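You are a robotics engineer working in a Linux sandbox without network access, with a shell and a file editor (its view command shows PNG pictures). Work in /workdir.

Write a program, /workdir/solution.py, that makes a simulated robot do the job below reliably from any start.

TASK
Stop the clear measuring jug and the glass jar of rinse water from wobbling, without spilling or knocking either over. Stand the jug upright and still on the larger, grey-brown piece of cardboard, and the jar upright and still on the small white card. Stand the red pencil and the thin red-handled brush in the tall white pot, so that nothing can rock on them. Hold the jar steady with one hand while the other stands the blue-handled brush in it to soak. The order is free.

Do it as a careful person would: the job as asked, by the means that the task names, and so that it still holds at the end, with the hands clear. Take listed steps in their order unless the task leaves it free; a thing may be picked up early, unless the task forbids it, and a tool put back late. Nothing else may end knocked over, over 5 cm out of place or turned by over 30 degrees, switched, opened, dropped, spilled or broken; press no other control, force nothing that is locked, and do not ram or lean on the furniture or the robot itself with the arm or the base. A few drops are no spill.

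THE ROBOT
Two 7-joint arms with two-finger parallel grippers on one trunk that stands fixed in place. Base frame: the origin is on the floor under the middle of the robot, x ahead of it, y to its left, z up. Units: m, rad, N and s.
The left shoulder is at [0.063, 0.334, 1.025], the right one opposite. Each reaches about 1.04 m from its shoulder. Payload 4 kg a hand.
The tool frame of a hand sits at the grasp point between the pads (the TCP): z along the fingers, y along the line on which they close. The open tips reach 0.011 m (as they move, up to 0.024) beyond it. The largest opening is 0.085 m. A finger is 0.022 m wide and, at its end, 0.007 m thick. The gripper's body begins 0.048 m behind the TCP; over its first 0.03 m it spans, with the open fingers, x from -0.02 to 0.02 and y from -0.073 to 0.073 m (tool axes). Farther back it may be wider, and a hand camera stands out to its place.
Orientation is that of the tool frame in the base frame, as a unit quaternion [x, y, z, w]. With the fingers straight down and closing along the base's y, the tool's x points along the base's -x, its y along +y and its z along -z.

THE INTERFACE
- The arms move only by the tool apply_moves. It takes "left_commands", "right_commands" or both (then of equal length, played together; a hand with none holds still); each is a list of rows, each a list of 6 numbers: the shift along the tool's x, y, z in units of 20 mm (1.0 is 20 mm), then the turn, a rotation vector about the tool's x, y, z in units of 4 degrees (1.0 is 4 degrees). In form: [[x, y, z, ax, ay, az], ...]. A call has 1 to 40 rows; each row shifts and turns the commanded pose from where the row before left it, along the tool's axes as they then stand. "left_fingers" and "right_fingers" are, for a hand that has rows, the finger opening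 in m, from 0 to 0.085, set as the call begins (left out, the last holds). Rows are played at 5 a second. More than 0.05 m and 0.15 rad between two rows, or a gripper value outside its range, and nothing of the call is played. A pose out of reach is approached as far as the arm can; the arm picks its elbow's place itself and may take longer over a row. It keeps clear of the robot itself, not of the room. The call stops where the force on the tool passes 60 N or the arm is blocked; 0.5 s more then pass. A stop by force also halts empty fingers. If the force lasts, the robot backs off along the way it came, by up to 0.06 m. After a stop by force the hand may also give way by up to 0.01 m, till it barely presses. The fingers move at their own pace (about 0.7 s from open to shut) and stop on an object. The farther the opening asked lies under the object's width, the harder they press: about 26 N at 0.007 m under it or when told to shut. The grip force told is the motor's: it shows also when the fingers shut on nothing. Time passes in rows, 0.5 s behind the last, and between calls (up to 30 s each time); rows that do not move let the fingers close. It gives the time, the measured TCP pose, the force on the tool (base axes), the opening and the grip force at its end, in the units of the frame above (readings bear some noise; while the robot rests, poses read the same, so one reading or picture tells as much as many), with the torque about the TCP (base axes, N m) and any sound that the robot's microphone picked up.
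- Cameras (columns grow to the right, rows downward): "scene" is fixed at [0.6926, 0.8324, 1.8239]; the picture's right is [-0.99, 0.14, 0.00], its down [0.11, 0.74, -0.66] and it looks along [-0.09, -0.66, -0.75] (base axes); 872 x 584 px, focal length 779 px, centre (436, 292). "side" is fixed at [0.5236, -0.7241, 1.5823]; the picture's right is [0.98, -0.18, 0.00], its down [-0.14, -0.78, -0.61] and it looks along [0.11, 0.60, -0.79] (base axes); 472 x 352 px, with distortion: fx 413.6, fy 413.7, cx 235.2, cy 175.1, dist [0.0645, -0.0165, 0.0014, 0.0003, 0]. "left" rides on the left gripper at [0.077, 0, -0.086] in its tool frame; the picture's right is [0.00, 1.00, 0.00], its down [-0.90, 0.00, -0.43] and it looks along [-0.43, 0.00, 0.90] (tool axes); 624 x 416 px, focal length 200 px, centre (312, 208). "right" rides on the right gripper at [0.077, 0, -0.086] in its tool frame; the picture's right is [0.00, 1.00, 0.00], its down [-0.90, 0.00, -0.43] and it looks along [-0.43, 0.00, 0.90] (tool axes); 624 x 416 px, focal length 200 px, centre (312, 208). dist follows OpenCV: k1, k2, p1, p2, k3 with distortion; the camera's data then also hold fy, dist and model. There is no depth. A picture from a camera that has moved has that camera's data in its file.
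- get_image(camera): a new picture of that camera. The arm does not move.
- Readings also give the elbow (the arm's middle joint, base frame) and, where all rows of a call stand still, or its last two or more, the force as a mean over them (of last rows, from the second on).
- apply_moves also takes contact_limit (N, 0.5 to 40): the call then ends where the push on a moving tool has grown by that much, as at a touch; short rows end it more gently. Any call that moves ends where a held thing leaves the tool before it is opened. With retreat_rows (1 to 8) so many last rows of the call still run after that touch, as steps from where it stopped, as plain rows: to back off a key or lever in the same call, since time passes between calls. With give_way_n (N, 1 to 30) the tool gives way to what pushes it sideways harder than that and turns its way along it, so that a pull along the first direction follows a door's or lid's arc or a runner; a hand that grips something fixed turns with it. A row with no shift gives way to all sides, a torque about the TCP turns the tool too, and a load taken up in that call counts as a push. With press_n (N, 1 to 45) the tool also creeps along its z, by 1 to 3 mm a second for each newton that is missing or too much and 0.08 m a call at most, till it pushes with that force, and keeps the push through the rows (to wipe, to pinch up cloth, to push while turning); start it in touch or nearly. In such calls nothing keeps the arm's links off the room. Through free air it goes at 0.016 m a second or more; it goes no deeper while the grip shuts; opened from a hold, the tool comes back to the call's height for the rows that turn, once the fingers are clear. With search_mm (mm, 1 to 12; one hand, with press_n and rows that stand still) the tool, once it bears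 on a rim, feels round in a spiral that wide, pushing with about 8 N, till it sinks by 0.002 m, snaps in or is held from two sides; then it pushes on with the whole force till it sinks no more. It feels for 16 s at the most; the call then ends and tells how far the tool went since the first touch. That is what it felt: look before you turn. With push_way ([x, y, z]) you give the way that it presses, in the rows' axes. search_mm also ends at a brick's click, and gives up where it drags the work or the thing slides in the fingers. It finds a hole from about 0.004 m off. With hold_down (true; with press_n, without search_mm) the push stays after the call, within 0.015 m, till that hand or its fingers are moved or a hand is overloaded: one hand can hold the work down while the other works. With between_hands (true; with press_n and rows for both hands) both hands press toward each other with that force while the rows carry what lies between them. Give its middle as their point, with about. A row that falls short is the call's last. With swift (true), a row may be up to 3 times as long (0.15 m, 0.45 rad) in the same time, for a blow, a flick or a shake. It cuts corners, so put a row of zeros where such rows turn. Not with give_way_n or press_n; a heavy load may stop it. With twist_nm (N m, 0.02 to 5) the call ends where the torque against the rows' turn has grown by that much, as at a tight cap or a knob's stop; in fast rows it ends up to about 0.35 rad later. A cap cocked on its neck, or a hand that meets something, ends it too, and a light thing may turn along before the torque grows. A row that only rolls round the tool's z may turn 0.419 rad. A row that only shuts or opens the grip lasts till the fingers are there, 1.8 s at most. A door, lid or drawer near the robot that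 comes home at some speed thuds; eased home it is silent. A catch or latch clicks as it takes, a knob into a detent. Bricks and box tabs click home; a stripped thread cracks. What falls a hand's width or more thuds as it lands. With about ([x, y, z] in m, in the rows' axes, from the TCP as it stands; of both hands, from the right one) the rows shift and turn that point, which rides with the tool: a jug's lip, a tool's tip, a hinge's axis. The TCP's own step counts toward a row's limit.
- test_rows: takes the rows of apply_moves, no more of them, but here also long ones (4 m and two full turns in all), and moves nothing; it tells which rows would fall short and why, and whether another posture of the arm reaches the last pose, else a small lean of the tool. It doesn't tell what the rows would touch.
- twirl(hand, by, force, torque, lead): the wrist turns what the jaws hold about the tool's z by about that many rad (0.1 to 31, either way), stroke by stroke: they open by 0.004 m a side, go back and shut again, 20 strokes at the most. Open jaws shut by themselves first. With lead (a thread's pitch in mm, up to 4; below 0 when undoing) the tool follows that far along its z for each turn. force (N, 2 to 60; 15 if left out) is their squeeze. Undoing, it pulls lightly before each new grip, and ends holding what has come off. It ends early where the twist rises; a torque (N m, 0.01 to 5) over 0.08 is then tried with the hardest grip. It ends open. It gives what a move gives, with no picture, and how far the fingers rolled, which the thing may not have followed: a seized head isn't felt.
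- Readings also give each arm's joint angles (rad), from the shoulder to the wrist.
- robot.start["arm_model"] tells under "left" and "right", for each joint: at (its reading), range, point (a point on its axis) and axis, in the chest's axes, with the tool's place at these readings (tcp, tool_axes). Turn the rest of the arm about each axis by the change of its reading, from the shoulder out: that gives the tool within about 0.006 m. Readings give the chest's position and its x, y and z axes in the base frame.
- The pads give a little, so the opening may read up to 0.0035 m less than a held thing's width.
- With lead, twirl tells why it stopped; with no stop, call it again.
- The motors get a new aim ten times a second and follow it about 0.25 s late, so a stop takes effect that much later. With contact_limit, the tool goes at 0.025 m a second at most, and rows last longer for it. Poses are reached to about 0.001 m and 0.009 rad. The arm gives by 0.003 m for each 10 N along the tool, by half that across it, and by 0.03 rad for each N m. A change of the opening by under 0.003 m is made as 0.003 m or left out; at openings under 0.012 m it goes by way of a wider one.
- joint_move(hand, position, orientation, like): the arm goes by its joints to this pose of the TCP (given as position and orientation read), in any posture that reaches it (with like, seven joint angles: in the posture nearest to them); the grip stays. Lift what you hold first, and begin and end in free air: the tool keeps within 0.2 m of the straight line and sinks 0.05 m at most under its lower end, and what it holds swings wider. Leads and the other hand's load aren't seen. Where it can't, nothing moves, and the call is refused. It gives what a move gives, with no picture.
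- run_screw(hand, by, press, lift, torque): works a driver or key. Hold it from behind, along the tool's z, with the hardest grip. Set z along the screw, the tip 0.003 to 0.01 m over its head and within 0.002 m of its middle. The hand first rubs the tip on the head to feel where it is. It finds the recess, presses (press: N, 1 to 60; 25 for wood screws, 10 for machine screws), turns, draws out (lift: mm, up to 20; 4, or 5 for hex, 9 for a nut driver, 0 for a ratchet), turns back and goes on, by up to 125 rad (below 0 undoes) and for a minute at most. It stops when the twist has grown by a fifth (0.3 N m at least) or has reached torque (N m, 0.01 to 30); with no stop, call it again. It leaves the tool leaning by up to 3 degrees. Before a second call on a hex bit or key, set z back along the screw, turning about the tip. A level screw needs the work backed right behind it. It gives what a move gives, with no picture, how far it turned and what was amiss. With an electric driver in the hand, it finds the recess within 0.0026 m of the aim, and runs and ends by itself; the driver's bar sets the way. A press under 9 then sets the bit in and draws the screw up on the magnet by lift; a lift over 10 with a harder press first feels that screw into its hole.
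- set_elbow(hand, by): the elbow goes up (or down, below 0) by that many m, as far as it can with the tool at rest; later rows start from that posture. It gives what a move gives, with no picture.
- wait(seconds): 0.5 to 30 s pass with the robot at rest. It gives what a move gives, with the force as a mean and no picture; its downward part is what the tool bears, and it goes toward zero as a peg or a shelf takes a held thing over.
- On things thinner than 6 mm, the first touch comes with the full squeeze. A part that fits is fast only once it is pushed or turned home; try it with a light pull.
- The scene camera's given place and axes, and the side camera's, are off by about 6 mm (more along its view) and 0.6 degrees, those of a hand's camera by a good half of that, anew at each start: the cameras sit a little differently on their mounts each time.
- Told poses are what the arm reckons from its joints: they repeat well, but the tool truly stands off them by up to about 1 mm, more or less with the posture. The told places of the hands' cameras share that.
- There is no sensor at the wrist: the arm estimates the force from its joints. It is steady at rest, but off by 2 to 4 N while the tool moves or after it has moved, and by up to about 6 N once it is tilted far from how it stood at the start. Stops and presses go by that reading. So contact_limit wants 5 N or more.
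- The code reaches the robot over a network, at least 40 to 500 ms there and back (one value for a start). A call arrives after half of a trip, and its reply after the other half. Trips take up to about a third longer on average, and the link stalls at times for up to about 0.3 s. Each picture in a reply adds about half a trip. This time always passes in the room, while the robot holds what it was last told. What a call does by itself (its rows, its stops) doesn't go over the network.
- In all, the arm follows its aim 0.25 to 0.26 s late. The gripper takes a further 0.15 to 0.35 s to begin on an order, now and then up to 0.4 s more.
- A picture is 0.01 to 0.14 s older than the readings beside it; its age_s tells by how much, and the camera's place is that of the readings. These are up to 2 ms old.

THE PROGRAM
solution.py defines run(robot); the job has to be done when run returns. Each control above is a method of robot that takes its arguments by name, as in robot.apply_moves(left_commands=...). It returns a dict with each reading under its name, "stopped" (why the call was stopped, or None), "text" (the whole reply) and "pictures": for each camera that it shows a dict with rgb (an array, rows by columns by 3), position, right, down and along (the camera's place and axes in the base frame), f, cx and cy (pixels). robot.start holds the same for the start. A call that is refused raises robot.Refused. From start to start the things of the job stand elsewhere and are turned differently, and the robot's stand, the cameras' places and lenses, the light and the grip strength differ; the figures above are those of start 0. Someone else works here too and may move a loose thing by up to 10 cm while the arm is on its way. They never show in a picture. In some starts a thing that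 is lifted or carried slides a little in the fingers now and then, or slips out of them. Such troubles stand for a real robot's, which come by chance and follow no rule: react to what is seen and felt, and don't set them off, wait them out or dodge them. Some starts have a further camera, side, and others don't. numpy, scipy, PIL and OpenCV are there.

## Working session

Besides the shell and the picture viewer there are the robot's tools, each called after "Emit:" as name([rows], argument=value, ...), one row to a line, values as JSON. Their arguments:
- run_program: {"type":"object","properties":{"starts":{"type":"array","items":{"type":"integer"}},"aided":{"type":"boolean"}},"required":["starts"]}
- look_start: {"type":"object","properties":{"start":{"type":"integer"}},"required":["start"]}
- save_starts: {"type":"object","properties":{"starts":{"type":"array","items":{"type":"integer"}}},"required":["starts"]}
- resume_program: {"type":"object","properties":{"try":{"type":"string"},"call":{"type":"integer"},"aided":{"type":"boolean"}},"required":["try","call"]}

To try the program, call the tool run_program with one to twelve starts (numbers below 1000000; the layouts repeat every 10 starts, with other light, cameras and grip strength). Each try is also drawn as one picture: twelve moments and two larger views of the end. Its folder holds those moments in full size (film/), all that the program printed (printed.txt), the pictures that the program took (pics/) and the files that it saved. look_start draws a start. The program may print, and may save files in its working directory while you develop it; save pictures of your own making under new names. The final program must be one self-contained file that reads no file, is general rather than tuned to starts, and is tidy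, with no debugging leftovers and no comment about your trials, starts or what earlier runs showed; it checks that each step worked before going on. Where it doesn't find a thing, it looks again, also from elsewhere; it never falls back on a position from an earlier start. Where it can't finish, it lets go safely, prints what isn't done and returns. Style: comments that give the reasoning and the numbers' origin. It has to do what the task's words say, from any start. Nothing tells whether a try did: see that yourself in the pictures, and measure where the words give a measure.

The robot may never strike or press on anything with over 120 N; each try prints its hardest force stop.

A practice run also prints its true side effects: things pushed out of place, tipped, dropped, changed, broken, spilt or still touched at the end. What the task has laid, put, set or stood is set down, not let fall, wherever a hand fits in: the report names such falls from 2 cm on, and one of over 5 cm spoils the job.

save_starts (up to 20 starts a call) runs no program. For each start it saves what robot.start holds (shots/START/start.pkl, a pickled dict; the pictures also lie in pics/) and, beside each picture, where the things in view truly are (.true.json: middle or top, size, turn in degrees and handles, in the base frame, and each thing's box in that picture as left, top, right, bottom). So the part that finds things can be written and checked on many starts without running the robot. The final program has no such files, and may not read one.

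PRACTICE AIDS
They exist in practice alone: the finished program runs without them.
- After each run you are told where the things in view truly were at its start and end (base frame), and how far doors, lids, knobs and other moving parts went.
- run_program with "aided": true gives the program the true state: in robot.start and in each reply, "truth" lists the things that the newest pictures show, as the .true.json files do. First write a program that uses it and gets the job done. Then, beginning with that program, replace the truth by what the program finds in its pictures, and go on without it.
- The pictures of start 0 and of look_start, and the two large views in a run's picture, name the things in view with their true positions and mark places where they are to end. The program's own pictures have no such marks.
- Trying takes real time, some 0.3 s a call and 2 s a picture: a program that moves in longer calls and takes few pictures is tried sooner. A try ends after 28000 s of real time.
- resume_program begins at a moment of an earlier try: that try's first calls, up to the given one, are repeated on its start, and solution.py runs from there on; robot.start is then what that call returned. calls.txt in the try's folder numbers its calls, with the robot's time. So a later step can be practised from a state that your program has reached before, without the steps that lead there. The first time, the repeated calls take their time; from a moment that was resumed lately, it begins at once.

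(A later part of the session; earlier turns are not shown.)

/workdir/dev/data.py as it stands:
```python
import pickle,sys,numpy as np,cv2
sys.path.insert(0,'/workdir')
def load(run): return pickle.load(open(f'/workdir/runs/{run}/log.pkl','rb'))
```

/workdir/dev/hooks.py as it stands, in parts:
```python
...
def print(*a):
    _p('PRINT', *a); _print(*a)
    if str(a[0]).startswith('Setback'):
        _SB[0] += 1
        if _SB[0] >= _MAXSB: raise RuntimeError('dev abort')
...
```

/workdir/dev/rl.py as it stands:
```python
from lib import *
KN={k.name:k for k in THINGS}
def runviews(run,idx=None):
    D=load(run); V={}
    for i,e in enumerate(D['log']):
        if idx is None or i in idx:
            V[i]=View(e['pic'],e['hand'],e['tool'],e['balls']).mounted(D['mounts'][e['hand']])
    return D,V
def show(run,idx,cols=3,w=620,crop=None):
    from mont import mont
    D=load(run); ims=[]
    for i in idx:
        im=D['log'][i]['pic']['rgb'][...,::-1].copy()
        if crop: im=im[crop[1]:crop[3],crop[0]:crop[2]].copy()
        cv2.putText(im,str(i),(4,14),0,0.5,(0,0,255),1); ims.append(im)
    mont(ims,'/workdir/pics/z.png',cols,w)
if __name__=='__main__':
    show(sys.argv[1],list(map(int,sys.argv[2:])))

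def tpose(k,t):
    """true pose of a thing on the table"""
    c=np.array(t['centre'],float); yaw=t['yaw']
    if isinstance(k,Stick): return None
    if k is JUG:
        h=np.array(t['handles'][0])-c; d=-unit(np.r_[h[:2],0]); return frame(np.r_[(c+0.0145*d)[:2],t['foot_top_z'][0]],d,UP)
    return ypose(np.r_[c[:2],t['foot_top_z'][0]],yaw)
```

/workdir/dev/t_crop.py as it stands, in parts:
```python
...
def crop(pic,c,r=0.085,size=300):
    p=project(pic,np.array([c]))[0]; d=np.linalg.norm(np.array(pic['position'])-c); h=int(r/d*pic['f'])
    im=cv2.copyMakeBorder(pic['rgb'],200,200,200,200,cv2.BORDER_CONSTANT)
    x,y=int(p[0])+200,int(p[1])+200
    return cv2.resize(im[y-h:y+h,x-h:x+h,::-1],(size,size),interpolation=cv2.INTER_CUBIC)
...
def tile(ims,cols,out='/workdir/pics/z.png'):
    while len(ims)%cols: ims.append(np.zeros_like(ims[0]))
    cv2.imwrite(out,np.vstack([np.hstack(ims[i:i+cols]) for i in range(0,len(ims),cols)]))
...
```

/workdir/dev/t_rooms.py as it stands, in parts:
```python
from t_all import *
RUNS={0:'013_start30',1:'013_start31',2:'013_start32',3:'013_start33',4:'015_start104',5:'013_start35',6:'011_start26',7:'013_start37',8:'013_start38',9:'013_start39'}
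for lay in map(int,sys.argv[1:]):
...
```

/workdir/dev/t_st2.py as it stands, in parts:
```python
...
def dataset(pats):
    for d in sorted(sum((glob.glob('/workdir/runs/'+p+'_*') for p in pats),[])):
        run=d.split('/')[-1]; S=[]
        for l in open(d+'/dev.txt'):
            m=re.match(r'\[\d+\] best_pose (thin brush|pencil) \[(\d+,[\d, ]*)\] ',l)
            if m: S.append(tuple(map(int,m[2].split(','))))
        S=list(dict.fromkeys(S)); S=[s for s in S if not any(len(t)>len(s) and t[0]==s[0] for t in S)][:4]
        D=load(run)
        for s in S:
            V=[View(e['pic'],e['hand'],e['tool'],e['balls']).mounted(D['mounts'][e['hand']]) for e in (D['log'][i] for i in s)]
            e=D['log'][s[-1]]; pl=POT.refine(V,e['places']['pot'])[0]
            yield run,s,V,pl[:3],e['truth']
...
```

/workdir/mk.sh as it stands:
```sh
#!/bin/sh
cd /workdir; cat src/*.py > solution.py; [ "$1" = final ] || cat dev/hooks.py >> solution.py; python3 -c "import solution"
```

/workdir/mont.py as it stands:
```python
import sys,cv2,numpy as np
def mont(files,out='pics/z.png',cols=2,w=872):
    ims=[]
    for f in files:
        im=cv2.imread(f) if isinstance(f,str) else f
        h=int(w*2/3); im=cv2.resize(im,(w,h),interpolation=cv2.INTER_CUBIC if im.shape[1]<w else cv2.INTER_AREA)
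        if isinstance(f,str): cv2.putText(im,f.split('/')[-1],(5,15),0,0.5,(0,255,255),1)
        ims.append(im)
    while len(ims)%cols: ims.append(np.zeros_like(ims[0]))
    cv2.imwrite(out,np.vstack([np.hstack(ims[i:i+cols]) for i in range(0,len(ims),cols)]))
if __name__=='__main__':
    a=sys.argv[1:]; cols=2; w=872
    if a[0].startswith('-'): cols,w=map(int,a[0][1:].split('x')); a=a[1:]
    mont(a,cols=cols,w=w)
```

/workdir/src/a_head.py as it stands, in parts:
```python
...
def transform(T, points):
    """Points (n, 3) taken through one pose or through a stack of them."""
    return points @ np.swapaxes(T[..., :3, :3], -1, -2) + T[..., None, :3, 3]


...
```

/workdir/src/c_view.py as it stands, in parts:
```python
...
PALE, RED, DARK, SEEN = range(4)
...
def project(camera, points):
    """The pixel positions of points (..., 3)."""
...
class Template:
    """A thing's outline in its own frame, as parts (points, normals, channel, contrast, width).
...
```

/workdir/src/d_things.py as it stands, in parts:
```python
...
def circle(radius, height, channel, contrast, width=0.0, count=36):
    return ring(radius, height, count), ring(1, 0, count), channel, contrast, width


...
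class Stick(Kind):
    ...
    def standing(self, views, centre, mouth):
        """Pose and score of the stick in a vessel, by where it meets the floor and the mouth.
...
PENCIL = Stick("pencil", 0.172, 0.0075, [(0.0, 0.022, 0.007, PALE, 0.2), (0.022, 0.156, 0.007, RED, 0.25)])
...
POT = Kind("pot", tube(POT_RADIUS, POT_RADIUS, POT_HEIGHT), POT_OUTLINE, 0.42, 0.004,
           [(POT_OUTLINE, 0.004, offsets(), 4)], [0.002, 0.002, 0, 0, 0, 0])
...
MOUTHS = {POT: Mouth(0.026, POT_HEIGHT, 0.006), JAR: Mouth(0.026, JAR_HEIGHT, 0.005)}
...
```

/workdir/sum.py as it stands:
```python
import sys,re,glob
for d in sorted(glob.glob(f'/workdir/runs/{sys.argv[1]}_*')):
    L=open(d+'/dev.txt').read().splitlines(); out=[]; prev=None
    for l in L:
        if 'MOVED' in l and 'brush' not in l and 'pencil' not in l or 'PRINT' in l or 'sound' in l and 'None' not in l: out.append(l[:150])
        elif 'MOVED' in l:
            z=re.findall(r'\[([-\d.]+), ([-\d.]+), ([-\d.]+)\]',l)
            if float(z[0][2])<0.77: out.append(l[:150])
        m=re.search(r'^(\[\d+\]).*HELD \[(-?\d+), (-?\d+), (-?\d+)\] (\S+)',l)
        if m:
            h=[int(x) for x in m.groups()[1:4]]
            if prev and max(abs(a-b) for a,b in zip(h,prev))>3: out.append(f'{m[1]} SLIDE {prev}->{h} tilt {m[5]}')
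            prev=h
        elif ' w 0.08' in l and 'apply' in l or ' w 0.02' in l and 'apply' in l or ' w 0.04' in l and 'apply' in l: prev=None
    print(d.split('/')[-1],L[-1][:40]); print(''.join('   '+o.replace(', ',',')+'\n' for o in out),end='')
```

```bash
cd /workdir/dev; cat fake.py
```

```text
# kinematic stand-in: fake.py [-v] [-m seed] layouts...
from t_all import *
import traceback
VERB='-v' in sys.argv
class Kin:
    class Refused(Exception): pass
    def __init__(s,start): s.start=start; s.calls=0; s.t=0
    def rep(s,arm,q,w,stopped=None):
        T=arm.forward(q[None])[0][0]; n=arm.name; s.calls+=1
        return {n+'_position':T[:3,3].tolist(),n+'_orientation':Rotation.from_matrix(T[:3,:3]).as_quat().tolist(),n+'_joint angles':q.tolist(),n+'_width':w,'stopped':stopped}
    def joint_move(s,hand,like,**k):
        arm=s.room.arms[hand=='right']; s.t+=2+2*np.abs(arm.joints-like).max(); return s.rep(arm,np.array(like),arm.opening)
    def apply_moves(s,contact_limit=None,**k):
        arm=s.room.arms['right_commands' in k]; rows=np.array(k[arm.name+'_commands']); w=k.get(arm.name+'_fingers',arm.opening); s.t+=1+len(rows)/5
        assert np.linalg.norm(rows[:,:3],axis=1).max()*.02<.05 and np.linalg.norm(rows[:,3:],axis=1).max()*4<8.5
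        if w==0: w=0.063 if arm.opening>.07 else .005
        T=arm.pose; q=arm.joints[None]
        for r in rows:
            T=T@pose(r[:3]*.02,Rotation.from_rotvec(r[3:]*4,degrees=True).as_matrix()); q=arm.solve(T[None],q,4)[0]
            low=T[2,3]+T[2,2]*finger_reach(w)
            if arm.held: low=min(low,transform(T@arm.hold,arm.held.body)[:,2].min())
            if contact_limit and low<s.room.table: return s.rep(arm,q[0],w,'touch')
        return s.rep(arm,q[0],w)
def trial(lay,seed=None):
    R=pickle.load(open(f'cache/room{lay}.pkl','rb')); rob=Kin(R['start']); job=Job(rob); room=rob.room=job.room; log=[]
    room.table=R['table']; room.clutter=R['clutter']
    for n,p in R['places'].items(): room.put(KN[n],p)
    if seed is not None:
        rng=np.random.default_rng(seed*10+lay)
        for _ in range(500):
            k=THINGS[(seed) % 8]; p=R['places'][k.name].copy(); p[:2]+=heading(rng.uniform(0,360))[:2]*rng.uniform(.04,.1); p[4:]=0
            if k not in (POT,JAR): p[3]+=rng.uniform(-20,20)
            pts=transform(k.pose(p),k.body)[:,:2]; others=np.vstack([room.clutter]+[room.points(o) for o in room.poses if o is not k and not (o in HOMES and k in BASES)])[:,:2]
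            if cKDTree(others).query(pts)[0].min()>.008 and pts[:,0].min()>R['places']['pencil'][0]-.125: room.put(k,p); log.append(f'<{k.name} {np.round(p[:2],2)}>'); break
    room.look=lambda arm: type('V',(),{'unmasked':lambda s:None,'position':transform(arm.pose,np.array([[.077,0,-.086]]))[0]})()
    room.spot=lambda *a: True
    def home(stick,views):
        T=room.poses[stick].copy(); m=MOUTHS[HOMES[stick]]; c=room.poses[HOMES[stick]][:3,3]; w=heading(bearing(T[:,0])+1e-3)
        T[:3,3]=c-w*.022+UP*m.floor; T[:3,0]=unit(c+w*.022+UP*m.height-T[:3,3]); room.poses[stick]=T; return True
    room.spot_at_home=home
    def survey():
        room.surveys+=1
        if room.surveys>int(os.environ.get("SV",3)): raise KeyboardInterrupt
        room.park()
    room.survey=survey
    Kind.in_hand=lambda s,v,tool,hold:(hold,1)
    if os.environ.get('ALLLOOKS'):
        oi=room.inspect
        def insp(kind,test,arm=None):
            c=room.middle(kind)
            def t(views):
                if len(views)==4: log.append(kind.name+':'+','.join(f'{bearing(c-v.position):.0f}' for v in views))
                return len(views)==4 and test(views)
            return oi(kind,t,arm)
        room.inspect=insp
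    def desc(p): return f"{p.arm.name[0].upper()}{p.cost:.1f}@{bearing(p.path[-1][:3,2]+p.path[-1][:3,0]):.0f}/{np.degrees(np.arcsin(-np.clip(p.path[-1][2,2],-1,1))):.0f}"
    op=room.plan
    def plan(what,*a,**k):
        p=op(what,*a,**k)
        if what!='look' and (VERB or p.cost>1): log.append(what.replace('the ','')+':'+desc(p))
        return p
    room.plan=plan; opi=job.plan_insertion
    def pi(arm,stick,hold):
        r=opi(arm,stick,hold)
        if arm.held and r and (VERB or r.cost>2): log.append(f'in {stick.name} {r.cost:.1f}:'+' '.join(desc(p) for p in (r.plan,r.steady) if p))
        return r
    job.plan_insertion=pi
    import lib; lib.print=lambda *a:log.append('!!'+a[0])
    t=time.process_time()
    try: job.work()
    except KeyboardInterrupt: pass
    finally: del lib.print
    print(lay,seed,'OK' if all(map(job.done,GOALS)) else 'FAIL',f'{rob.t:.0f}s cpu{time.process_time()-t:.0f}',' | '.join(log),flush=True)
if __name__=='__main__':
    import lib
    a=[x for x in sys.argv[1:] if x!='-v']; seeds=[None]
    if a[0]=='-m': seeds=eval(a[1]); a=a[2:]
    for seed in seeds:
        for lay in a: trial(int(lay),seed)
```

```bash
cd /workdir/dev; cat > t_st4.py <<'EOF'
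from t_st2 import *
ln,end=stripe,stripe_end
k=PENCIL; O=k.outline
VAR={'old':O,
 'top':Template(ln(.141,.153,5,RED,.25,.007),end(.156,1,RED,.25),absent=[ln(.176,.2,5,RED,.25,.007)]),
 'top2':Template(ln(.141,.153,5,RED,.25,.007),end(.156,1,RED,.25),absent=[ln(.163,.175,3,RED,.25,.007)]),
 'top3':Template(ln(.125,.153,8,RED,.25,.007),ln(.143,.153,4,RED,.25,.007),end(.156,1,RED,.25),absent=[ln(.176,.186,3,DARK,.3,.003)]),
 'top4':Template(ln(.141,.153,5,RED,.25,.007),ln(.125,.13,2,RED,.25,.007),end(.156,1,RED,.25),absent=[ln(.174,.186,4,DARK,.3,.003)]),
 'top5':Template(ln(.141,.153,5,RED,.25,.007),end(.156,1,RED,.25),absent=[ln(.174,.186,4,DARK,.3,.003)]),
 }
R={n:([],[]) for n in VAR}
for run,s,V,c,tr in dataset(sys.argv[1:]):
    t=tr[k.name]; inside=t['centre'][2]>0.8
    if t['centre'][2]>.86: continue
    for n,tp in VAR.items():
        k.head=tp; T,sc=k.standing(V,c,MOUTHS[POT]); err=np.linalg.norm(transform(T,k.body).mean(0)-t['centre'])
        R[n][int(inside)].append((sc,err))
for n,(o,i) in R.items(): print(n.ljust(6),'out',*[f'{s:.2f}' for s,e in sorted(o)[-5:]],'| in',*[f'{s:.2f}' for s,e in sorted(i)[:9]],'med',f'{np.median([s for s,e in i]):.2f}','maxerr',*[f'{e*1000:.0f}' for e in sorted(e for s,e in i)[-3:]],len(o),len(i))
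EOF
time python3 t_st4.py 011 013 015 016 2>&1 | tail
```

```text
old    out 0.55 0.55 0.59 0.67 0.73 | in 0.53 0.60 0.68 0.68 0.70 0.70 0.71 0.71 0.72 med 0.84 maxerr 11 11 14 21 51
top    out 0.52 0.59 0.59 0.75 0.76 | in 0.67 0.68 0.72 0.73 0.73 0.73 0.74 0.74 0.74 med 0.85 maxerr 12 15 16 21 51
top2   out 0.59 0.59 0.68 0.72 0.76 | in 0.64 0.65 0.66 0.67 0.67 0.67 0.67 0.68 0.68 med 0.76 maxerr 26 33 34 21 51
top3   out 0.55 0.57 0.70 0.75 0.77 | in 0.55 0.62 0.72 0.74 0.74 0.75 0.75 0.76 0.78 med 0.87 maxerr 10 11 12 21 51
top4   out 0.55 0.55 0.60 0.64 0.72 | in 0.57 0.61 0.69 0.70 0.70 0.71 0.72 0.73 0.75 med 0.84 maxerr 17 19 25 21 51
top5   out 0.58 0.58 0.59 0.66 0.70 | in 0.63 0.67 0.68 0.71 0.72 0.73 0.73 0.74 0.75 med 0.83 maxerr 23 24 25 21 51
real	1m1.252s
user	1m46.654s
sys	0m1.352s
```

```bash
cd /workdir/dev; cat t_crop.py; python3 t_st2.py 011 015 | awk '$4=="out" && $5>0.5 || $4=="IN" && $5<0.68'
```

```text
from lib import *
import json
from mont import mont
def crop(pic,c,r=0.085,size=300):
    p=project(pic,np.array([c]))[0]; d=np.linalg.norm(np.array(pic['position'])-c); h=int(r/d*pic['f'])
    im=cv2.copyMakeBorder(pic['rgb'],200,200,200,200,cv2.BORDER_CONSTANT)
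    x,y=int(p[0])+200,int(p[1])+200
    return cv2.resize(im[y-h:y+h,x-h:x+h,::-1],(size,size),interpolation=cv2.INTER_CUBIC)
def lp(f):
    d={k:(np.array(v) if isinstance(v,list) else v) for k,v in json.load(open(f.replace('.png','.json'))).items()}
    d['rgb']=cv2.imread(f)[...,::-1].copy(); return d
def tile(ims,cols,out='/workdir/pics/z.png'):
    while len(ims)%cols: ims.append(np.zeros_like(ims[0]))
    cv2.imwrite(out,np.vstack([np.hstack(ims[i:i+cols]) for i in range(0,len(ims),cols)]))
if __name__=='__main__':
    ims=[]
    for n in (129,131,236,240,255,257,263,304,312,314):
        im=crop(lp(f'/workdir/runs/014_start104/pics/{n}_right.png'),np.array([.424,-.29,.895]),size=280); cv2.putText(im,str(n),(4,14),0,.5,(0,0,255),1); ims.append(im)
    D=load('015_start103')
    for i in (29,30,31,46,47,64,65,66,67,68):
        im=crop(D['log'][i]['pic'],np.array([.502,-.258,.895]),size=280); cv2.putText(im,str(i),(4,14),0,.5,(0,0,255),1); ims.append(im)
    tile(ims,5)
15 101  28 out 0.54 e99 0.5,0.5           IN  0.72 e 4 0.4,0.4          
15 101  39 out 0.55 e99 0.6,0.6           IN  0.74 e 6 0.4,0.4          
15 104  29 out 0.67 e99 0.7,0.7           IN  0.84 e 3 0.6,0.6          
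15 109  30 out 0.73 e99 0.7,0.7           IN  0.84 e 5 0.6,0.6          
```

```bash
cd /workdir/dev; cat > t_c2.py <<'EOF'
from t_st2 import *
from t_crop import crop,tile
want={('015_start109',30),('015_start104',29),('013_start37',28),('013_start38',44),('013_start33',29)}
ims=[]
for run,s,V,c,tr in dataset(['013','015']):
    if (run,s[0]) in want:
        T,sc=PENCIL.standing(V,c,MOUTHS[POT]); print(run,s,sc,tr['thin brush']['centre'],tr['pencil']['centre'],np.round(T[:3,0],2))
        for v in V[:2]:
            pic=dict(v.camera); im=pic['rgb'].copy()
            cc=c+[0,0,.145]; r=.06
            out=crop(pic,cc,r,300)
            p=project(pic,np.array([cc]))[0]; d=np.linalg.norm(np.array(pic['position'])-cc); h=int(r/d*pic['f'])
            for q in project(pic,transform(T,np.array([[.119,0,0],[.156,0,0],[.172,0,0]]))):
                xy=((q-np.floor(p)+h+.5)*300/(2*h)).astype(int); cv2.circle(out,tuple(map(int,xy)),2,(255,0,0),-1)
            cv2.putText(out,f'{run[9:]} {sc:.2f}',(4,14),0,.5,(0,0,255),1); ims.append(out)
tile(ims,4)
EOF
python3 t_c2.py
```

```text
013_start33 (29, 30) 0.5541730293860803 [0.501, -0.276, 0.847] [0.552, 0.05, 0.754] [-0.02 -0.35  0.94]
013_start37 (28, 29, 30) 0.5871322705195501 [0.466, -0.375, 0.847] [0.453, -0.05, 0.754] [-0.11  0.09  0.99]
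013_start38 (44, 45) 0.5266827803391677 [0.409, -0.352, 0.847] [0.404, -0.361, 0.837] [0.06 0.23 0.97]
015_start104 (29, 30) 0.6740660300621619 [0.433, -0.306, 0.847] [0.503, -0.001, 0.754] [ 0.04 -0.35  0.94]
015_start109 (30, 31) 0.7292883212749774 [0.544, -0.279, 0.847] [0.451, 0.0, 0.754] [-0.06 -0.28  0.96]
```

View /workdir/pics/z.png

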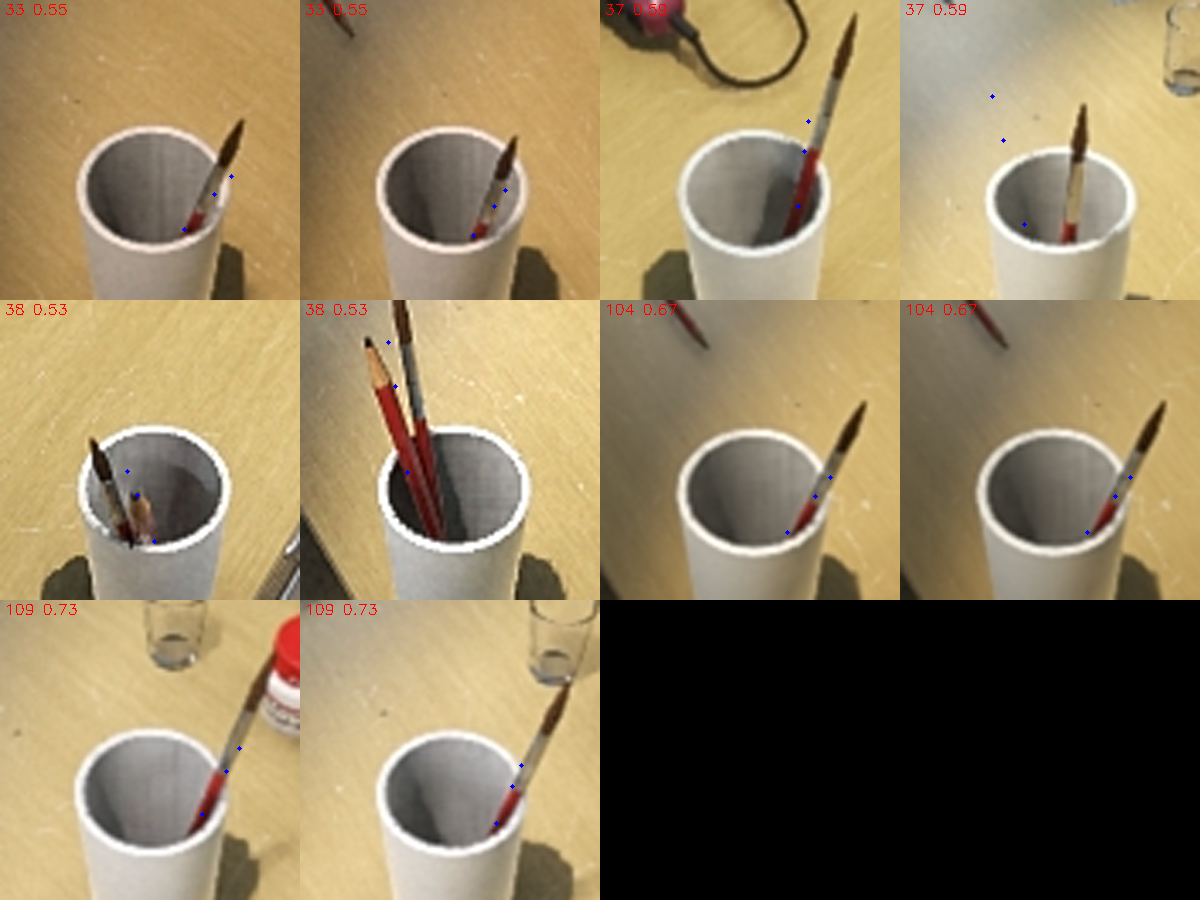

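```bash
cd /workdir/dev; head -20 lib.py; (python3 fake.py 0 1 2 3 4 > /tmp/f1.txt 2>&1 & python3 fake.py 5 6 7 8 9 > /tmp/f2.txt 2>&1; wait); cat /tmp/f1.txt /tmp/f2.txt | cut -c1-250
```

```text
from data import *
import glob,os,time
exec(''.join(open(f).read() for f in sorted(glob.glob('/workdir/src/[a-y]_*.py'))))
class FakeRobot:
    def __init__(s,start): s.start=start
def rawviews(D):
    rob=FakeRobot(D['start']); arms={n:Arm(rob,n,D['start']) for n in('left','right')}
    out=[]
    for e in D['log']:
        n=e['cam']; o='left' if n=='right' else 'right'
        hb=hand_balls(e['w'][n]); c,r=arms[o].balls(e['q'][o]); c=c[None]
        out.append(View(e['pic'],n,e['tool'],((transform(e['tool'],hb[:,:3]),hb[:,3]),(c[0],r))))
    return out
SURV=[0,1,2,3,4,5,6,9,10,11]
def getviews(run,surv=SURV):
    D=load(run); V=rawviews(D); f=f'/workdir/runs/{run}/cal.pkl'
    f='/workdir/dev/cache/'+run+'.pkl'; os.makedirs('/workdir/dev/cache',exist_ok=True)
    if 'cal' in D: errs,table=D['cal']
    elif os.path.exists(f): errs,table=pickle.load(open(f,'rb'))
    else:
0 None OK 528s cpu19 
1 None OK 525s cpu24 
2 None OK 553s cpu18 
3 None OK 521s cpu13 
4 None OK 535s cpu18 
5 None OK 537s cpu24 
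6 None OK 501s cpu20 
7 None OK 568s cpu21 
8 None OK 555s cpu20 
9 None OK 550s cpu22 take thin brush:R2.2@90/90
```

```bash
cd /workdir; ./mk.sh; awk 'length>120{print FILENAME": "FNR": "length}' src/*.py; python3 -m pyflakes solution.py 2>&1 | head
```

```text
python3.13: No module named pyflakes
```

Emit:
run_program(starts=[50,51,52,53,54,55,56,57,58,59], aided=true)

```text
start 50: the program ran to its end; ended at 630 s after 257 calls; force stops 0; side effects: none; picture: runs/017_start50/film.png
truly, at the start (base frame, m): measuring jug middle [0.539, -0.015, 0.829], turned -90.0 degrees; cardboard test panel middle [0.509, 0.177, 0.751], turned -164.0 degrees; rinse jar middle [0.725, -0.18, 0.792], turned -90.0 degrees; white name card middle [0.822, -0.031, 0.751], turned 148.0 degrees; pencil middle [0.55, 0.0, 0.754], turned -90.0 degrees; brush pot middle [0.546, -0.443, 0.812], turned 65.0 degrees; round paint brush middle [0.69, -0.184, 0.753], turned -90.0 degrees; flat paint brush middle [0.678, 0.214, 0.754], turned -81.0 degrees
truly, at the end (base frame, m): measuring jug middle [0.509, 0.163, 0.825], turned -89.0 degrees; cardboard test panel middle [0.509, 0.177, 0.751], turned -164.0 degrees; rinse jar middle [0.82, -0.029, 0.794], turned -89.0 degrees; white name card middle [0.822, -0.031, 0.751], turned 148.0 degrees; pencil middle [0.541, -0.43, 0.839], turned 133.0 degrees; brush pot middle [0.546, -0.443, 0.812], turned 65.0 degrees; round paint brush middle [0.539, -0.46, 0.847], turned -113.0 degrees; flat paint brush middle [0.82, 0.009, 0.863], turned -92.0 degrees
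truly, parts that move: gun turret turns from 0 (shut) to 70 (open) degrees: -0 at the start, -0 to -0 on the way, -0 at the end; dryer switch slides from 0 (shut) to 22 (open) mm: -0 at the start, -0 to -0 on the way, -0 at the end; glue gun trigger slides from 0 (shut) to 11 (open) mm: -0 at the start, -0 to -0 on the way, -0 at the end; glue gun switch slides from 0 (shut) to 12 (open) mm: 0 at the start, 0 to 0 on the way, 0 at the end; top desk drawer slides from 0 (shut) to 360 (open) mm: 0 at the start, 0 to 0 on the way, 0 at the end; hot glue stick in the gun slides from 0 (shut) to 46 (open) mm: 0 at the start, 0 to 0 on the way, 0 at the end
Setback: the jug is not where it was.

start 51: the program ran to its end; ended at 623 s after 220 calls; force stops 0; side effects: none; picture: runs/017_start51/film.png
truly, at the start (base frame, m): measuring jug middle [0.489, -0.065, 0.829], turned -90.0 degrees; cardboard test panel middle [0.429, 0.111, 0.751], turned 175.0 degrees; rinse jar middle [0.675, -0.23, 0.792], turned -90.0 degrees; white name card middle [0.729, -0.044, 0.751], turned 4.0 degrees; pencil middle [0.5, -0.05, 0.754], turned -90.0 degrees; brush pot middle [0.444, -0.339, 0.812], turned 29.0 degrees; round paint brush middle [0.64, -0.234, 0.753], turned -90.0 degrees; flat paint brush middle [0.586, 0.23, 0.754], turned 101.0 degrees; red flag middle [0.784, 0.262, 0.938], turned -96.0 degrees
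truly, at the end (base frame, m): measuring jug middle [0.429, 0.096, 0.825], turned -90.0 degrees; cardboard test panel middle [0.429, 0.111, 0.751], turned 175.0 degrees; rinse jar middle [0.73, -0.046, 0.794], turned -92.0 degrees; white name card middle [0.729, -0.044, 0.751], turned 4.0 degrees; pencil middle [0.437, -0.349, 0.838], turned -127.0 degrees; brush pot middle [0.444, -0.339, 0.812], turned 29.0 degrees; round paint brush middle [0.445, -0.357, 0.848], turned -88.0 degrees; flat paint brush middle [0.742, -0.011, 0.863], turned -109.0 degrees
truly, parts that move: gun turret turns from 0 (shut) to 70 (open) degrees: -0 at the start, -0 to -0 on the way, -0 at the end; dryer switch slides from 0 (shut) to 22 (open) mm: -0 at the start, -0 to -0 on the way, -0 at the end; glue gun trigger slides from 0 (shut) to 11 (open) mm: -0 at the start, -0 to -0 on the way, -0 at the end; top desk drawer slides from 0 (shut) to 360 (open) mm: 0 at the start, 0 to 0 on the way, 0 at the end

start 52: the program ran to its end; ended at 638 s after 250 calls; force stops 0; side effects: none; picture: runs/017_start52/film.png
truly, at the start (base frame, m): measuring jug middle [0.439, -0.015, 0.829], turned -90.0 degrees; cardboard test panel middle [0.433, 0.36, 0.751], turned -112.0 degrees; rinse jar middle [0.625, -0.18, 0.792], turned -90.0 degrees; white name card middle [0.845, 0.018, 0.751], turned -146.0 degrees; pencil middle [0.45, 0.0, 0.754], turned -90.0 degrees; brush pot middle [0.483, -0.443, 0.812], turned 75.0 degrees; round paint brush middle [0.59, -0.184, 0.753], turned -90.0 degrees; flat paint brush middle [0.623, 0.095, 0.754], turned -90.0 degrees; red flag middle [0.734, 0.312, 0.938], turned -96.0 degrees; empty shot glass middle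 [0.69, -0.125, 0.775], turned -90.0 degrees; red paint pot cap middle [0.71, -0.215, 0.798], turned -90.0 degrees
truly, at the end (base frame, m): measuring jug middle [0.433, 0.346, 0.825], turned -90.0 degrees; cardboard test panel middle [0.433, 0.36, 0.751], turned -112.0 degrees; rinse jar middle [0.847, 0.017, 0.794], turned -90.0 degrees; white name card middle [0.845, 0.018, 0.751], turned -146.0 degrees; pencil middle [0.474, -0.429, 0.84], turned 153.0 degrees; brush pot middle [0.483, -0.443, 0.812], turned 75.0 degrees; round paint brush middle [0.492, -0.458, 0.847], turned -61.0 degrees; flat paint brush middle [0.883, 0.013, 0.865], turned -176.0 degrees
truly, parts that move: dryer switch slides from 0 (shut) to 22 (open) mm: -0 at the start, -0 to -0 on the way, -0 at the end; gun turret turns from 0 (shut) to 70 (open) degrees: -0 at the start, -0 to -0 on the way, -0 at the end; glue gun trigger slides from 0 (shut) to 11 (open) mm: -0 at the start, -0 to -0 on the way, -0 at the end; glue gun switch slides from 0 (shut) to 12 (open) mm: 0 at the start, 0 to 0 on the way, 0 at the end; hot glue stick in the gun slides from 0 (shut) to 46 (open) mm: 0 at the start, 0 to 0 on the way, 0 at the end

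start 53: the program ran to its end; ended at 555 s after 228 calls; force stops 0; side effects: none; picture: runs/017_start53/film.png
truly, at the start (base frame, m): measuring jug middle [0.539, 0.035, 0.829], turned -90.0 degrees; cardboard test panel middle [0.528, 0.265, 0.751], turned 23.0 degrees; rinse jar middle [0.725, -0.13, 0.792], turned -90.0 degrees; white name card middle [0.953, 0.044, 0.751], turned -6.0 degrees; pencil middle [0.55, 0.05, 0.754], turned -90.0 degrees; brush pot middle [0.502, -0.258, 0.812], turned -68.0 degrees; round paint brush middle [0.69, -0.134, 0.753], turned -90.0 degrees; flat paint brush middle [0.71, 0.236, 0.754], turned 83.0 degrees
truly, at the end (base frame, m): measuring jug middle [0.531, 0.25, 0.825], turned -87.0 degrees; cardboard test panel middle [0.528, 0.265, 0.751], turned 23.0 degrees; rinse jar middle [0.955, 0.045, 0.794], turned -86.0 degrees; white name card middle [0.953, 0.044, 0.751], turned -6.0 degrees; pencil middle [0.501, -0.243, 0.839], turned 133.0 degrees; brush pot middle [0.502, -0.258, 0.812], turned -68.0 degrees; round paint brush middle [0.491, -0.244, 0.847], turned 126.0 degrees; flat paint brush middle [0.991, 0.055, 0.864], turned -162.0 degrees
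truly, parts that move: gun turret turns from 0 (shut) to 70 (open) degrees: -0 at the start, -0 to -0 on the way, -0 at the end; dryer switch slides from 0 (shut) to 22 (open) mm: -0 at the start, -0 to -0 on the way, -0 at the end; glue gun trigger slides from 0 (shut) to 11 (open) mm: -0 at the start, -0 to -0 on the way, -0 at the end; glue gun switch slides from 0 (shut) to 12 (open) mm: 0 at the start, 0 to 0 on the way, 0 at the end; top desk drawer slides from 0 (shut) to 360 (open) mm: 0 at the start, 0 to 0 on the way, 0 at the end

start 54: the program ran to its end; ended at 570 s after 229 calls; force stops 0; side effects: none; picture: runs/017_start54/film.png
truly, at the start (base frame, m): measuring jug middle [0.489, -0.015, 0.829], turned -90.0 degrees; cardboard test panel middle [0.443, 0.335, 0.751], turned 18.0 degrees; rinse jar middle [0.675, -0.18, 0.792], turned -90.0 degrees; white name card middle [0.895, -0.022, 0.751], turned -100.0 degrees; pencil middle [0.5, 0.0, 0.754], turned -90.0 degrees; brush pot middle [0.424, -0.29, 0.812], turned -86.0 degrees; round paint brush middle [0.64, -0.184, 0.753], turned -90.0 degrees; flat paint brush middle [0.624, 0.378, 0.754], turned 97.0 degrees
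truly, at the end (base frame, m): measuring jug middle [0.442, 0.32, 0.825], turned -90.0 degrees; cardboard test panel middle [0.443, 0.335, 0.751], turned 18.0 degrees; rinse jar middle [0.896, -0.021, 0.794], turned -89.0 degrees; white name card middle [0.895, -0.022, 0.751], turned -100.0 degrees; pencil middle [0.436, -0.285, 0.841], turned 98.0 degrees; brush pot middle [0.424, -0.29, 0.812], turned -86.0 degrees; round paint brush middle [0.424, -0.309, 0.847], turned -85.0 degrees; flat paint brush middle [0.933, -0.018, 0.864], turned -178.0 degrees
truly, parts that move: gun turret turns from 0 (shut) to 70 (open) degrees: -0 at the start, -0 to -0 on the way, -0 at the end; dryer switch slides from 0 (shut) to 22 (open) mm: -0 at the start, -0 to -0 on the way, -0 at the end; glue gun switch slides from 0 (shut) to 12 (open) mm: 0 at the start, 0 to 0 on the way, 0 at the end; glue gun trigger slides from 0 (shut) to 11 (open) mm: -0 at the start, -0 to -0 on the way, -0 at the end; hot glue stick in the gun slides from 0 (shut) to 46 (open) mm: 0 at the start, 0 to 0 on the way, 0 at the end; top desk drawer slides from 0 (shut) to 360 (open) mm: 0 at the start, 0 to 0 on the way, 0 at the end

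start 55: the program ran to its end; ended at 603 s after 231 calls; force stops 0; side effects: none; picture: runs/017_start55/film.png
truly, at the start (base frame, m): measuring jug middle [0.489, -0.065, 0.829], turned -90.0 degrees; cardboard test panel middle [0.494, 0.315, 0.751], turned 65.0 degrees; rinse jar middle [0.675, -0.23, 0.792], turned -90.0 degrees; white name card middle [0.633, -0.067, 0.751], turned -171.0 degrees; pencil middle [0.5, -0.05, 0.754], turned -90.0 degrees; brush pot middle [0.458, -0.448, 0.812], turned 139.0 degrees; round paint brush middle [0.64, -0.234, 0.753], turned -90.0 degrees; flat paint brush middle [0.65, 0.114, 0.754], turned 100.0 degrees
truly, at the end (base frame, m): measuring jug middle [0.494, 0.299, 0.825], turned -89.0 degrees; cardboard test panel middle [0.494, 0.315, 0.751], turned 65.0 degrees; rinse jar middle [0.633, -0.067, 0.794], turned -89.0 degrees; white name card middle [0.633, -0.067, 0.751], turned -171.0 degrees; pencil middle [0.456, -0.45, 0.841], turned 120.0 degrees; brush pot middle [0.458, -0.448, 0.812], turned 139.0 degrees; round paint brush middle [0.458, -0.468, 0.848], turned -97.0 degrees; flat paint brush middle [0.67, -0.072, 0.864], turned 172.0 degrees
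truly, parts that move: gun turret turns from 0 (shut) to 70 (open) degrees: -0 at the start, -0 to -0 on the way, -0 at the end; dryer switch slides from 0 (shut) to 22 (open) mm: -0 at the start, -0 to -0 on the way, -0 at the end; glue gun trigger slides from 0 (shut) to 11 (open) mm: -0 at the start, -0 to -0 on the way, -0 at the end; glue gun switch slides from 0 (shut) to 12 (open) mm: 0 at the start, 0 to 0 on the way, 0 at the end; top desk drawer slides from 0 (shut) to 360 (open) mm: 0 at the start, 0 to 0 on the way, 0 at the end

start 56: the program ran to its end; ended at 527 s after 213 calls; force stops 0; side effects: none; picture: runs/017_start56/film.png
truly, at the start (base frame, m): measuring jug middle [0.539, -0.015, 0.829], turned -90.0 degrees; cardboard test panel middle [0.501, 0.202, 0.751], turned 167.0 degrees; rinse jar middle [0.725, -0.18, 0.792], turned -90.0 degrees; white name card middle [0.78, -0.026, 0.751], turned -171.0 degrees; pencil middle [0.55, 0.0, 0.754], turned -90.0 degrees; brush pot middle [0.646, -0.369, 0.812], turned -23.0 degrees; round paint brush middle [0.69, -0.184, 0.753], turned -90.0 degrees; flat paint brush middle [0.645, 0.312, 0.754], turned 95.0 degrees
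truly, at the end (base frame, m): measuring jug middle [0.501, 0.189, 0.825], turned -89.0 degrees; cardboard test panel middle [0.501, 0.202, 0.751], turned 167.0 degrees; rinse jar middle [0.781, -0.026, 0.794], turned -89.0 degrees; white name card middle [0.78, -0.026, 0.751], turned -171.0 degrees; pencil middle [0.637, -0.357, 0.839], turned 151.0 degrees; brush pot middle [0.646, -0.369, 0.812], turned -23.0 degrees; round paint brush middle [0.628, -0.372, 0.848], turned -171.0 degrees; flat paint brush middle [0.781, 0.012, 0.863], turned -92.0 degrees
truly, parts that move: gun turret turns from 0 (shut) to 70 (open) degrees: -0 at the start, -0 to -0 on the way, -0 at the end; dryer switch slides from 0 (shut) to 22 (open) mm: -0 at the start, -0 to -0 on the way, -0 at the end; glue gun trigger slides from 0 (shut) to 11 (open) mm: -0 at the start, -0 to -0 on the way, -0 at the end; hot glue stick in the gun slides from 0 (shut) to 46 (open) mm: 0 at the start, 0 to 0 on the way, 0 at the end; glue gun switch slides from 0 (shut) to 12 (open) mm: 0 at the start, 0 to 0 on the way, 0 at the end

start 57: the program ran to its end; ended at 725 s after 279 calls; force stops 0; side effects: none; picture: runs/017_start57/film.png
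truly, at the start (base frame, m): measuring jug middle [0.439, -0.065, 0.829], turned -90.0 degrees; cardboard test panel middle [0.409, 0.115, 0.751], turned -172.0 degrees; rinse jar middle [0.625, -0.23, 0.792], turned -90.0 degrees; white name card middle [0.762, -0.024, 0.751], turned 175.0 degrees; pencil middle [0.45, -0.05, 0.754], turned -90.0 degrees; brush pot middle [0.474, -0.358, 0.812], turned -99.0 degrees; round paint brush middle [0.59, -0.234, 0.753], turned -90.0 degrees; flat paint brush middle [0.547, 0.133, 0.754], turned 106.0 degrees
truly, at the end (base frame, m): measuring jug middle [0.409, 0.102, 0.825], turned -91.0 degrees; cardboard test panel middle [0.409, 0.115, 0.751], turned -172.0 degrees; rinse jar middle [0.762, -0.019, 0.794], turned -91.0 degrees; white name card middle [0.762, -0.024, 0.751], turned 175.0 degrees; pencil middle [0.46, -0.357, 0.839], turned -167.0 degrees; brush pot middle [0.474, -0.358, 0.812], turned -99.0 degrees; round paint brush middle [0.47, -0.376, 0.847], turned -94.0 degrees; flat paint brush middle [0.799, -0.024, 0.865], turned -176.0 degrees
truly, parts that move: gun turret turns from 0 (shut) to 70 (open) degrees: -0 at the start, -0 to -0 on the way, -0 at the end; dryer switch slides from 0 (shut) to 22 (open) mm: -0 at the start, -0 to -0 on the way, -0 at the end; glue gun trigger slides from 0 (shut) to 11 (open) mm: -0 at the start, -0 to -0 on the way, -0 at the end; glue gun switch slides from 0 (shut) to 12 (open) mm: 0 at the start, 0 to 0 on the way, 0 at the end; hot glue stick in the gun slides from 0 (shut) to 46 (open) mm: 0 at the start, 0 to 0 on the way, 0 at the end
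Setback: the left hand has been stopped (stopped in row 7 (left hand): the held thing left the tool; the commanded pose is now the measured one).

start 58: the program ran to its end; ended at 619 s after 228 calls; force stops 0; side effects: none; picture: runs/017_start58/film.png
truly, at the start (base frame, m): measuring jug middle [0.489, -0.015, 0.829], turned -90.0 degrees; cardboard test panel middle [0.419, 0.207, 0.751], turned 76.0 degrees; rinse jar middle [0.675, -0.18, 0.792], turned -90.0 degrees; white name card middle [0.845, -0.044, 0.751], turned 129.0 degrees; pencil middle [0.5, 0.0, 0.754], turned -90.0 degrees; brush pot middle [0.41, -0.37, 0.812], turned 34.0 degrees; round paint brush middle [0.64, -0.184, 0.753], turned -90.0 degrees; flat paint brush middle [0.636, 0.117, 0.754], turned 103.0 degrees; red flag middle [0.784, 0.312, 0.938], turned -96.0 degrees
truly, at the end (base frame, m): measuring jug middle [0.42, 0.194, 0.825], turned -89.0 degrees; cardboard test panel middle [0.419, 0.207, 0.751], turned 76.0 degrees; rinse jar middle [0.845, -0.044, 0.794], turned -90.0 degrees; white name card middle [0.845, -0.044, 0.751], turned 129.0 degrees; pencil middle [0.41, -0.384, 0.839], turned -105.0 degrees; brush pot middle [0.41, -0.37, 0.812], turned 34.0 degrees; round paint brush middle [0.399, -0.385, 0.847], turned -123.0 degrees; flat paint brush middle [0.882, -0.04, 0.864], turned -178.0 degrees
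truly, parts that move: gun turret turns from 0 (shut) to 70 (open) degrees: -0 at the start, -0 to -0 on the way, -0 at the end; dryer switch slides from 0 (shut) to 22 (open) mm: -0 at the start, -0 to -0 on the way, -0 at the end; glue gun switch slides from 0 (shut) to 12 (open) mm: 0 at the start, 0 to 0 on the way, 0 at the end; glue gun trigger slides from 0 (shut) to 11 (open) mm: -0 at the start, -0 to -0 on the way, -0 at the end; top desk drawer slides from 0 (shut) to 360 (open) mm: 0 at the start, 0 to 0 on the way, 0 at the end

start 59: the program ran to its end; ended at 797 s after 315 calls; force stops 0; side effects: none; picture: runs/017_start59/film.png
truly, at the start (base frame, m): measuring jug middle [0.439, -0.015, 0.829], turned -90.0 degrees; cardboard test panel middle [0.4, 0.25, 0.751], turned 98.0 degrees; rinse jar middle [0.625, -0.18, 0.792], turned -90.0 degrees; white name card middle [0.804, -0.058, 0.751], turned -86.0 degrees; pencil middle [0.45, 0.0, 0.754], turned -90.0 degrees; brush pot middle [0.532, -0.265, 0.812], turned -99.0 degrees; round paint brush middle [0.59, -0.184, 0.753], turned -90.0 degrees; flat paint brush middle [0.626, 0.033, 0.754], turned 16.0 degrees
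truly, at the end (base frame, m): measuring jug middle [0.403, 0.237, 0.825], turned -91.0 degrees; cardboard test panel middle [0.4, 0.25, 0.751], turned 98.0 degrees; rinse jar middle [0.805, -0.056, 0.794], turned -44.0 degrees; white name card middle [0.804, -0.058, 0.751], turned -86.0 degrees; pencil middle [0.518, -0.257, 0.84], turned 151.0 degrees; brush pot middle [0.532, -0.265, 0.812], turned -99.0 degrees; round paint brush middle [0.551, -0.274, 0.849], turned -42.0 degrees; flat paint brush middle [0.811, -0.093, 0.864], turned 98.0 degrees
truly, parts that move: gun turret turns from 0 (shut) to 70 (open) degrees: -0 at the start, -0 to -0 on the way, -0 at the end; dryer switch slides from 0 (shut) to 22 (open) mm: -0 at the start, -0 to -0 on the way, -0 at the end; glue gun switch slides from 0 (shut) to 12 (open) mm: 0 at the start, 0 to 0 on the way, 0 at the end; glue gun trigger slides from 0 (shut) to 11 (open) mm: -0 at the start, -0 to -0 on the way, -0 at the end
Setback: the left hand has missed the thin brush.
Setback: the right hand has been stopped (stopped in row 7 (right hand): the held thing left the tool; the commanded pose is now the measured one).
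```

```bash
cd /workdir; python3 sum.py 017 | cut -c1-170; cat lg.sh
```

```text
017_start50 [257] real 1325 cpu 87
   [26] MOVED measuring jug [0.539,-0.015,0.829] [0.487,0.004,0.822] -90.0 -90.0
   [26] MOVED pencil [0.55,0.0,0.754] [0.542,0.0,0.754] -90.0 -90.0
   [27] PRINT Setback: the jug is not where it was.
017_start51 [220] real 1176 cpu 73
017_start52 [250] real 1239 cpu 73
017_start53 [228] real 1109 cpu 65
017_start54 [229] real 1101 cpu 70
017_start55 [231] real 1175 cpu 73
017_start56 [213] real 1037 cpu 67
017_start57 [279] real 1382 cpu 95
   [163] MOVED flat paint brush [0.547,0.133,0.754] [0.571,0.081,0.754] 106.0 104.0
   [166] MOVED flat paint brush [0.571,0.081,0.754] [0.564,0.08,0.754] 104.0 107.0
   [167] PRINT Setback: the left hand has been stopped (stopped in row 7 (left hand): the held thing left the tool; the commanded pose is now the measure
017_start58 [228] real 1192 cpu 69
017_start59 [315] real 1532 cpu 121
   [109] MOVED round paint brush [0.619,-0.058,0.753] [0.541,-0.07,0.753] -150.0 -148.0
   [112] PRINT Setback: the left hand has missed the thin brush.
   [218] PRINT Setback: the right hand has been stopped (stopped in row 7 (right hand): the held thing left the tool; the commanded pose is now the measu
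#!/bin/sh
# lg.sh run from to : compact log
awk -v a=$2 -v b=$3 '{n=$1; gsub(/[^0-9]/,"",n); if ($1 ~ /^\[/ && n+0>=a && n+0<=b) print}' /workdir/runs/$1/dev.txt | grep -v '] search' | sed 's/; the commanded pose now lies on the row.s line, as far along as the tool got//; s/stopped in row [0-9]* ([a-z]* hand): //; s/, /,/g; s/,0.0,0.0\]/]/' | cut -c1-${4:-150}
```

```bash
cd /workdir; grep -n -B14 -A3 "PRINT" runs/017_start50/dev.txt | cut -c1-170; echo; grep -B22 -A3 "missed the thin" runs/017_start59/dev.txt | cut -c1-170
```

```text
40-[22] spot pencil True [0.55, 0.084, 0.754, 269.875, 0.0, 0.0] err [-0.0, -1.5, 0.1] tilt 0
41-[22] choose left 168 0.4s (0.11, 'az', -85, 'pitch', 86, [0.8, 0.5, 0.1, 1.5, 0.1, 1.1, 0.8])
42-[22] choose right 168 0.4s (0.15, 'az', 87, 'pitch', 86, [0.5, 0.5, -0.4, 1.5, 0.4, 1.1, 0.6])
43-[23] joint l t=72  514,329,1069 F 1,-0,-0 w 0.0852 q 2,2,2,15,-0,12,8 
44-[24] joint l t=75  464,-0,987 F 2,2,-0 w 0.0852 q 8,5,1,15,1,11,7 
45-[25] view 10 left
46-[25] search jug [10] 0.63/0.00
47-[25] spot jug True [0.549, -0.0, 0.75, 88.5, -7.875, 0.25] err [-0.8, 0.1] tilt 8
48-[26] MOVED measuring jug [0.539, -0.015, 0.829] [0.487, 0.004, 0.822] -90.0 -90.0
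49-[26] MOVED pencil [0.55, 0.0, 0.754] [0.542, 0.0, 0.754] -90.0 -90.0
50-[26] apply l t=79 lim 470,2,922 F 1,2,0 w 0.0852 
51-[27] view 11 left
52-[27] search jug [11] 0.31/0.27
53-[27] spot jug False
54:[27] PRINT Setback: the jug is not where it was.
55-[28] apply l t=81  470,2,922 F 2,3,-0 w 0.0852 
56-[29] apply l t=83  458,3,1042 F 1,-0,0 w 0.0852 
57-[30] apply l t=85  458,3,1042 F 0,-0,0 w 0.0852 

[97] apply r t=215  591,-165,840 F -2,-1,0 w 0.0059  HELD [-19, 0, 22] 0 0.815
[97] choose right 160 0.1s (0.58, 'az', 30, 'pitch', 90, [0.3, 1.0, -0.4, 1.0, 0.4, 1.3, -0.1])
[98] joint r t=220  716,-361,1146 F 1,0,0 w 0.0059 q -0,5,-2,9,3,12,3  HELD [-18, 0, 23] 28 1.086
[99] joint r t=222  635,-48,845 F 0,0,1 w 0.0059 q 3,10,-4,10,4,12,-1  HELD [-18, 0, 22] 0 0.82
[100] apply r t=224  635,-48,795 F 0,-0,1 w 0.0059  HELD [-19, 0, 23] 0 0.769
[101] apply r t=228 lim 635,-48,775 F -0,-0,1 w 0.0059 stopped in row 17 (right hand): TOUCH; the commanded pose now lies on the row's line, as far along as the tool got 
[102] apply r t=231  634,-48,774 F -0,0,0 w 0.0261 
[103] apply r t=233  635,-48,895 F -2,0,-0 w 0.0261 
[104] apply r t=236  635,-47,895 F -1,0,0 w 0.085 
[105] joint r t=239  360,-560,1140 F -1,0,-0 w 0.085 q -5,0,4,16,-2,14,8 
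[105] choose left 21 0.0s (0.15, 'az', -150, 'pitch', 90, [0.5, 1.1, -0.4, 0.8, 0.4, 1.3, 1.8])
[105] choose right 21 0.0s (0.21, 'az', -150, 'pitch', 90, [1.0, 1.1, 1.3, 1.3, 2.1, -1.4, 0.7])
[106] joint l t=243  576,-82,839 F 0,0,-1 w 0.085 q 5,11,-4,8,3,13,18 
[107] view 35 left
[107] search thin brush [35] 0.85/0.00
[107] spot thin brush True [0.703, -0.01, 0.754, -149.857, 0.0, 0.0] err [2.4, 0.1, 0.6] tilt 0
[108] apply l t=246  576,-82,839 F 0,0,-1 w 0.0261 
[109] MOVED round paint brush [0.619, -0.058, 0.753] [0.541, -0.07, 0.753] -150.0 -148.0
[109] apply l t=249 lim 580,-83,785 F -0,-0,-2 w 0.0261 
[110] apply l t=252 lim 580,-82,774 F -0,-0,-0 w 0.0261 stopped in row 14 (left hand): TOUCH; the commanded pose now lies on the row's line, as far along as the tool got
[111] apply l t=253  580,-82,775 F 0,-0,-1 w 0.0261 
[112] apply l t=256  580,-82,775 F 0,-1,-1 w 0.0 
[112] PRINT Setback: the left hand has missed the thin brush.
[113] apply l t=258  580,-82,775 F 0,-0,-1 w 0.0261 
[114] apply l t=260  580,-82,895 F -1,0,-1 w 0.0261 
[115] apply l t=263  580,-82,895 F -1,0,-1 w 0.085 
```

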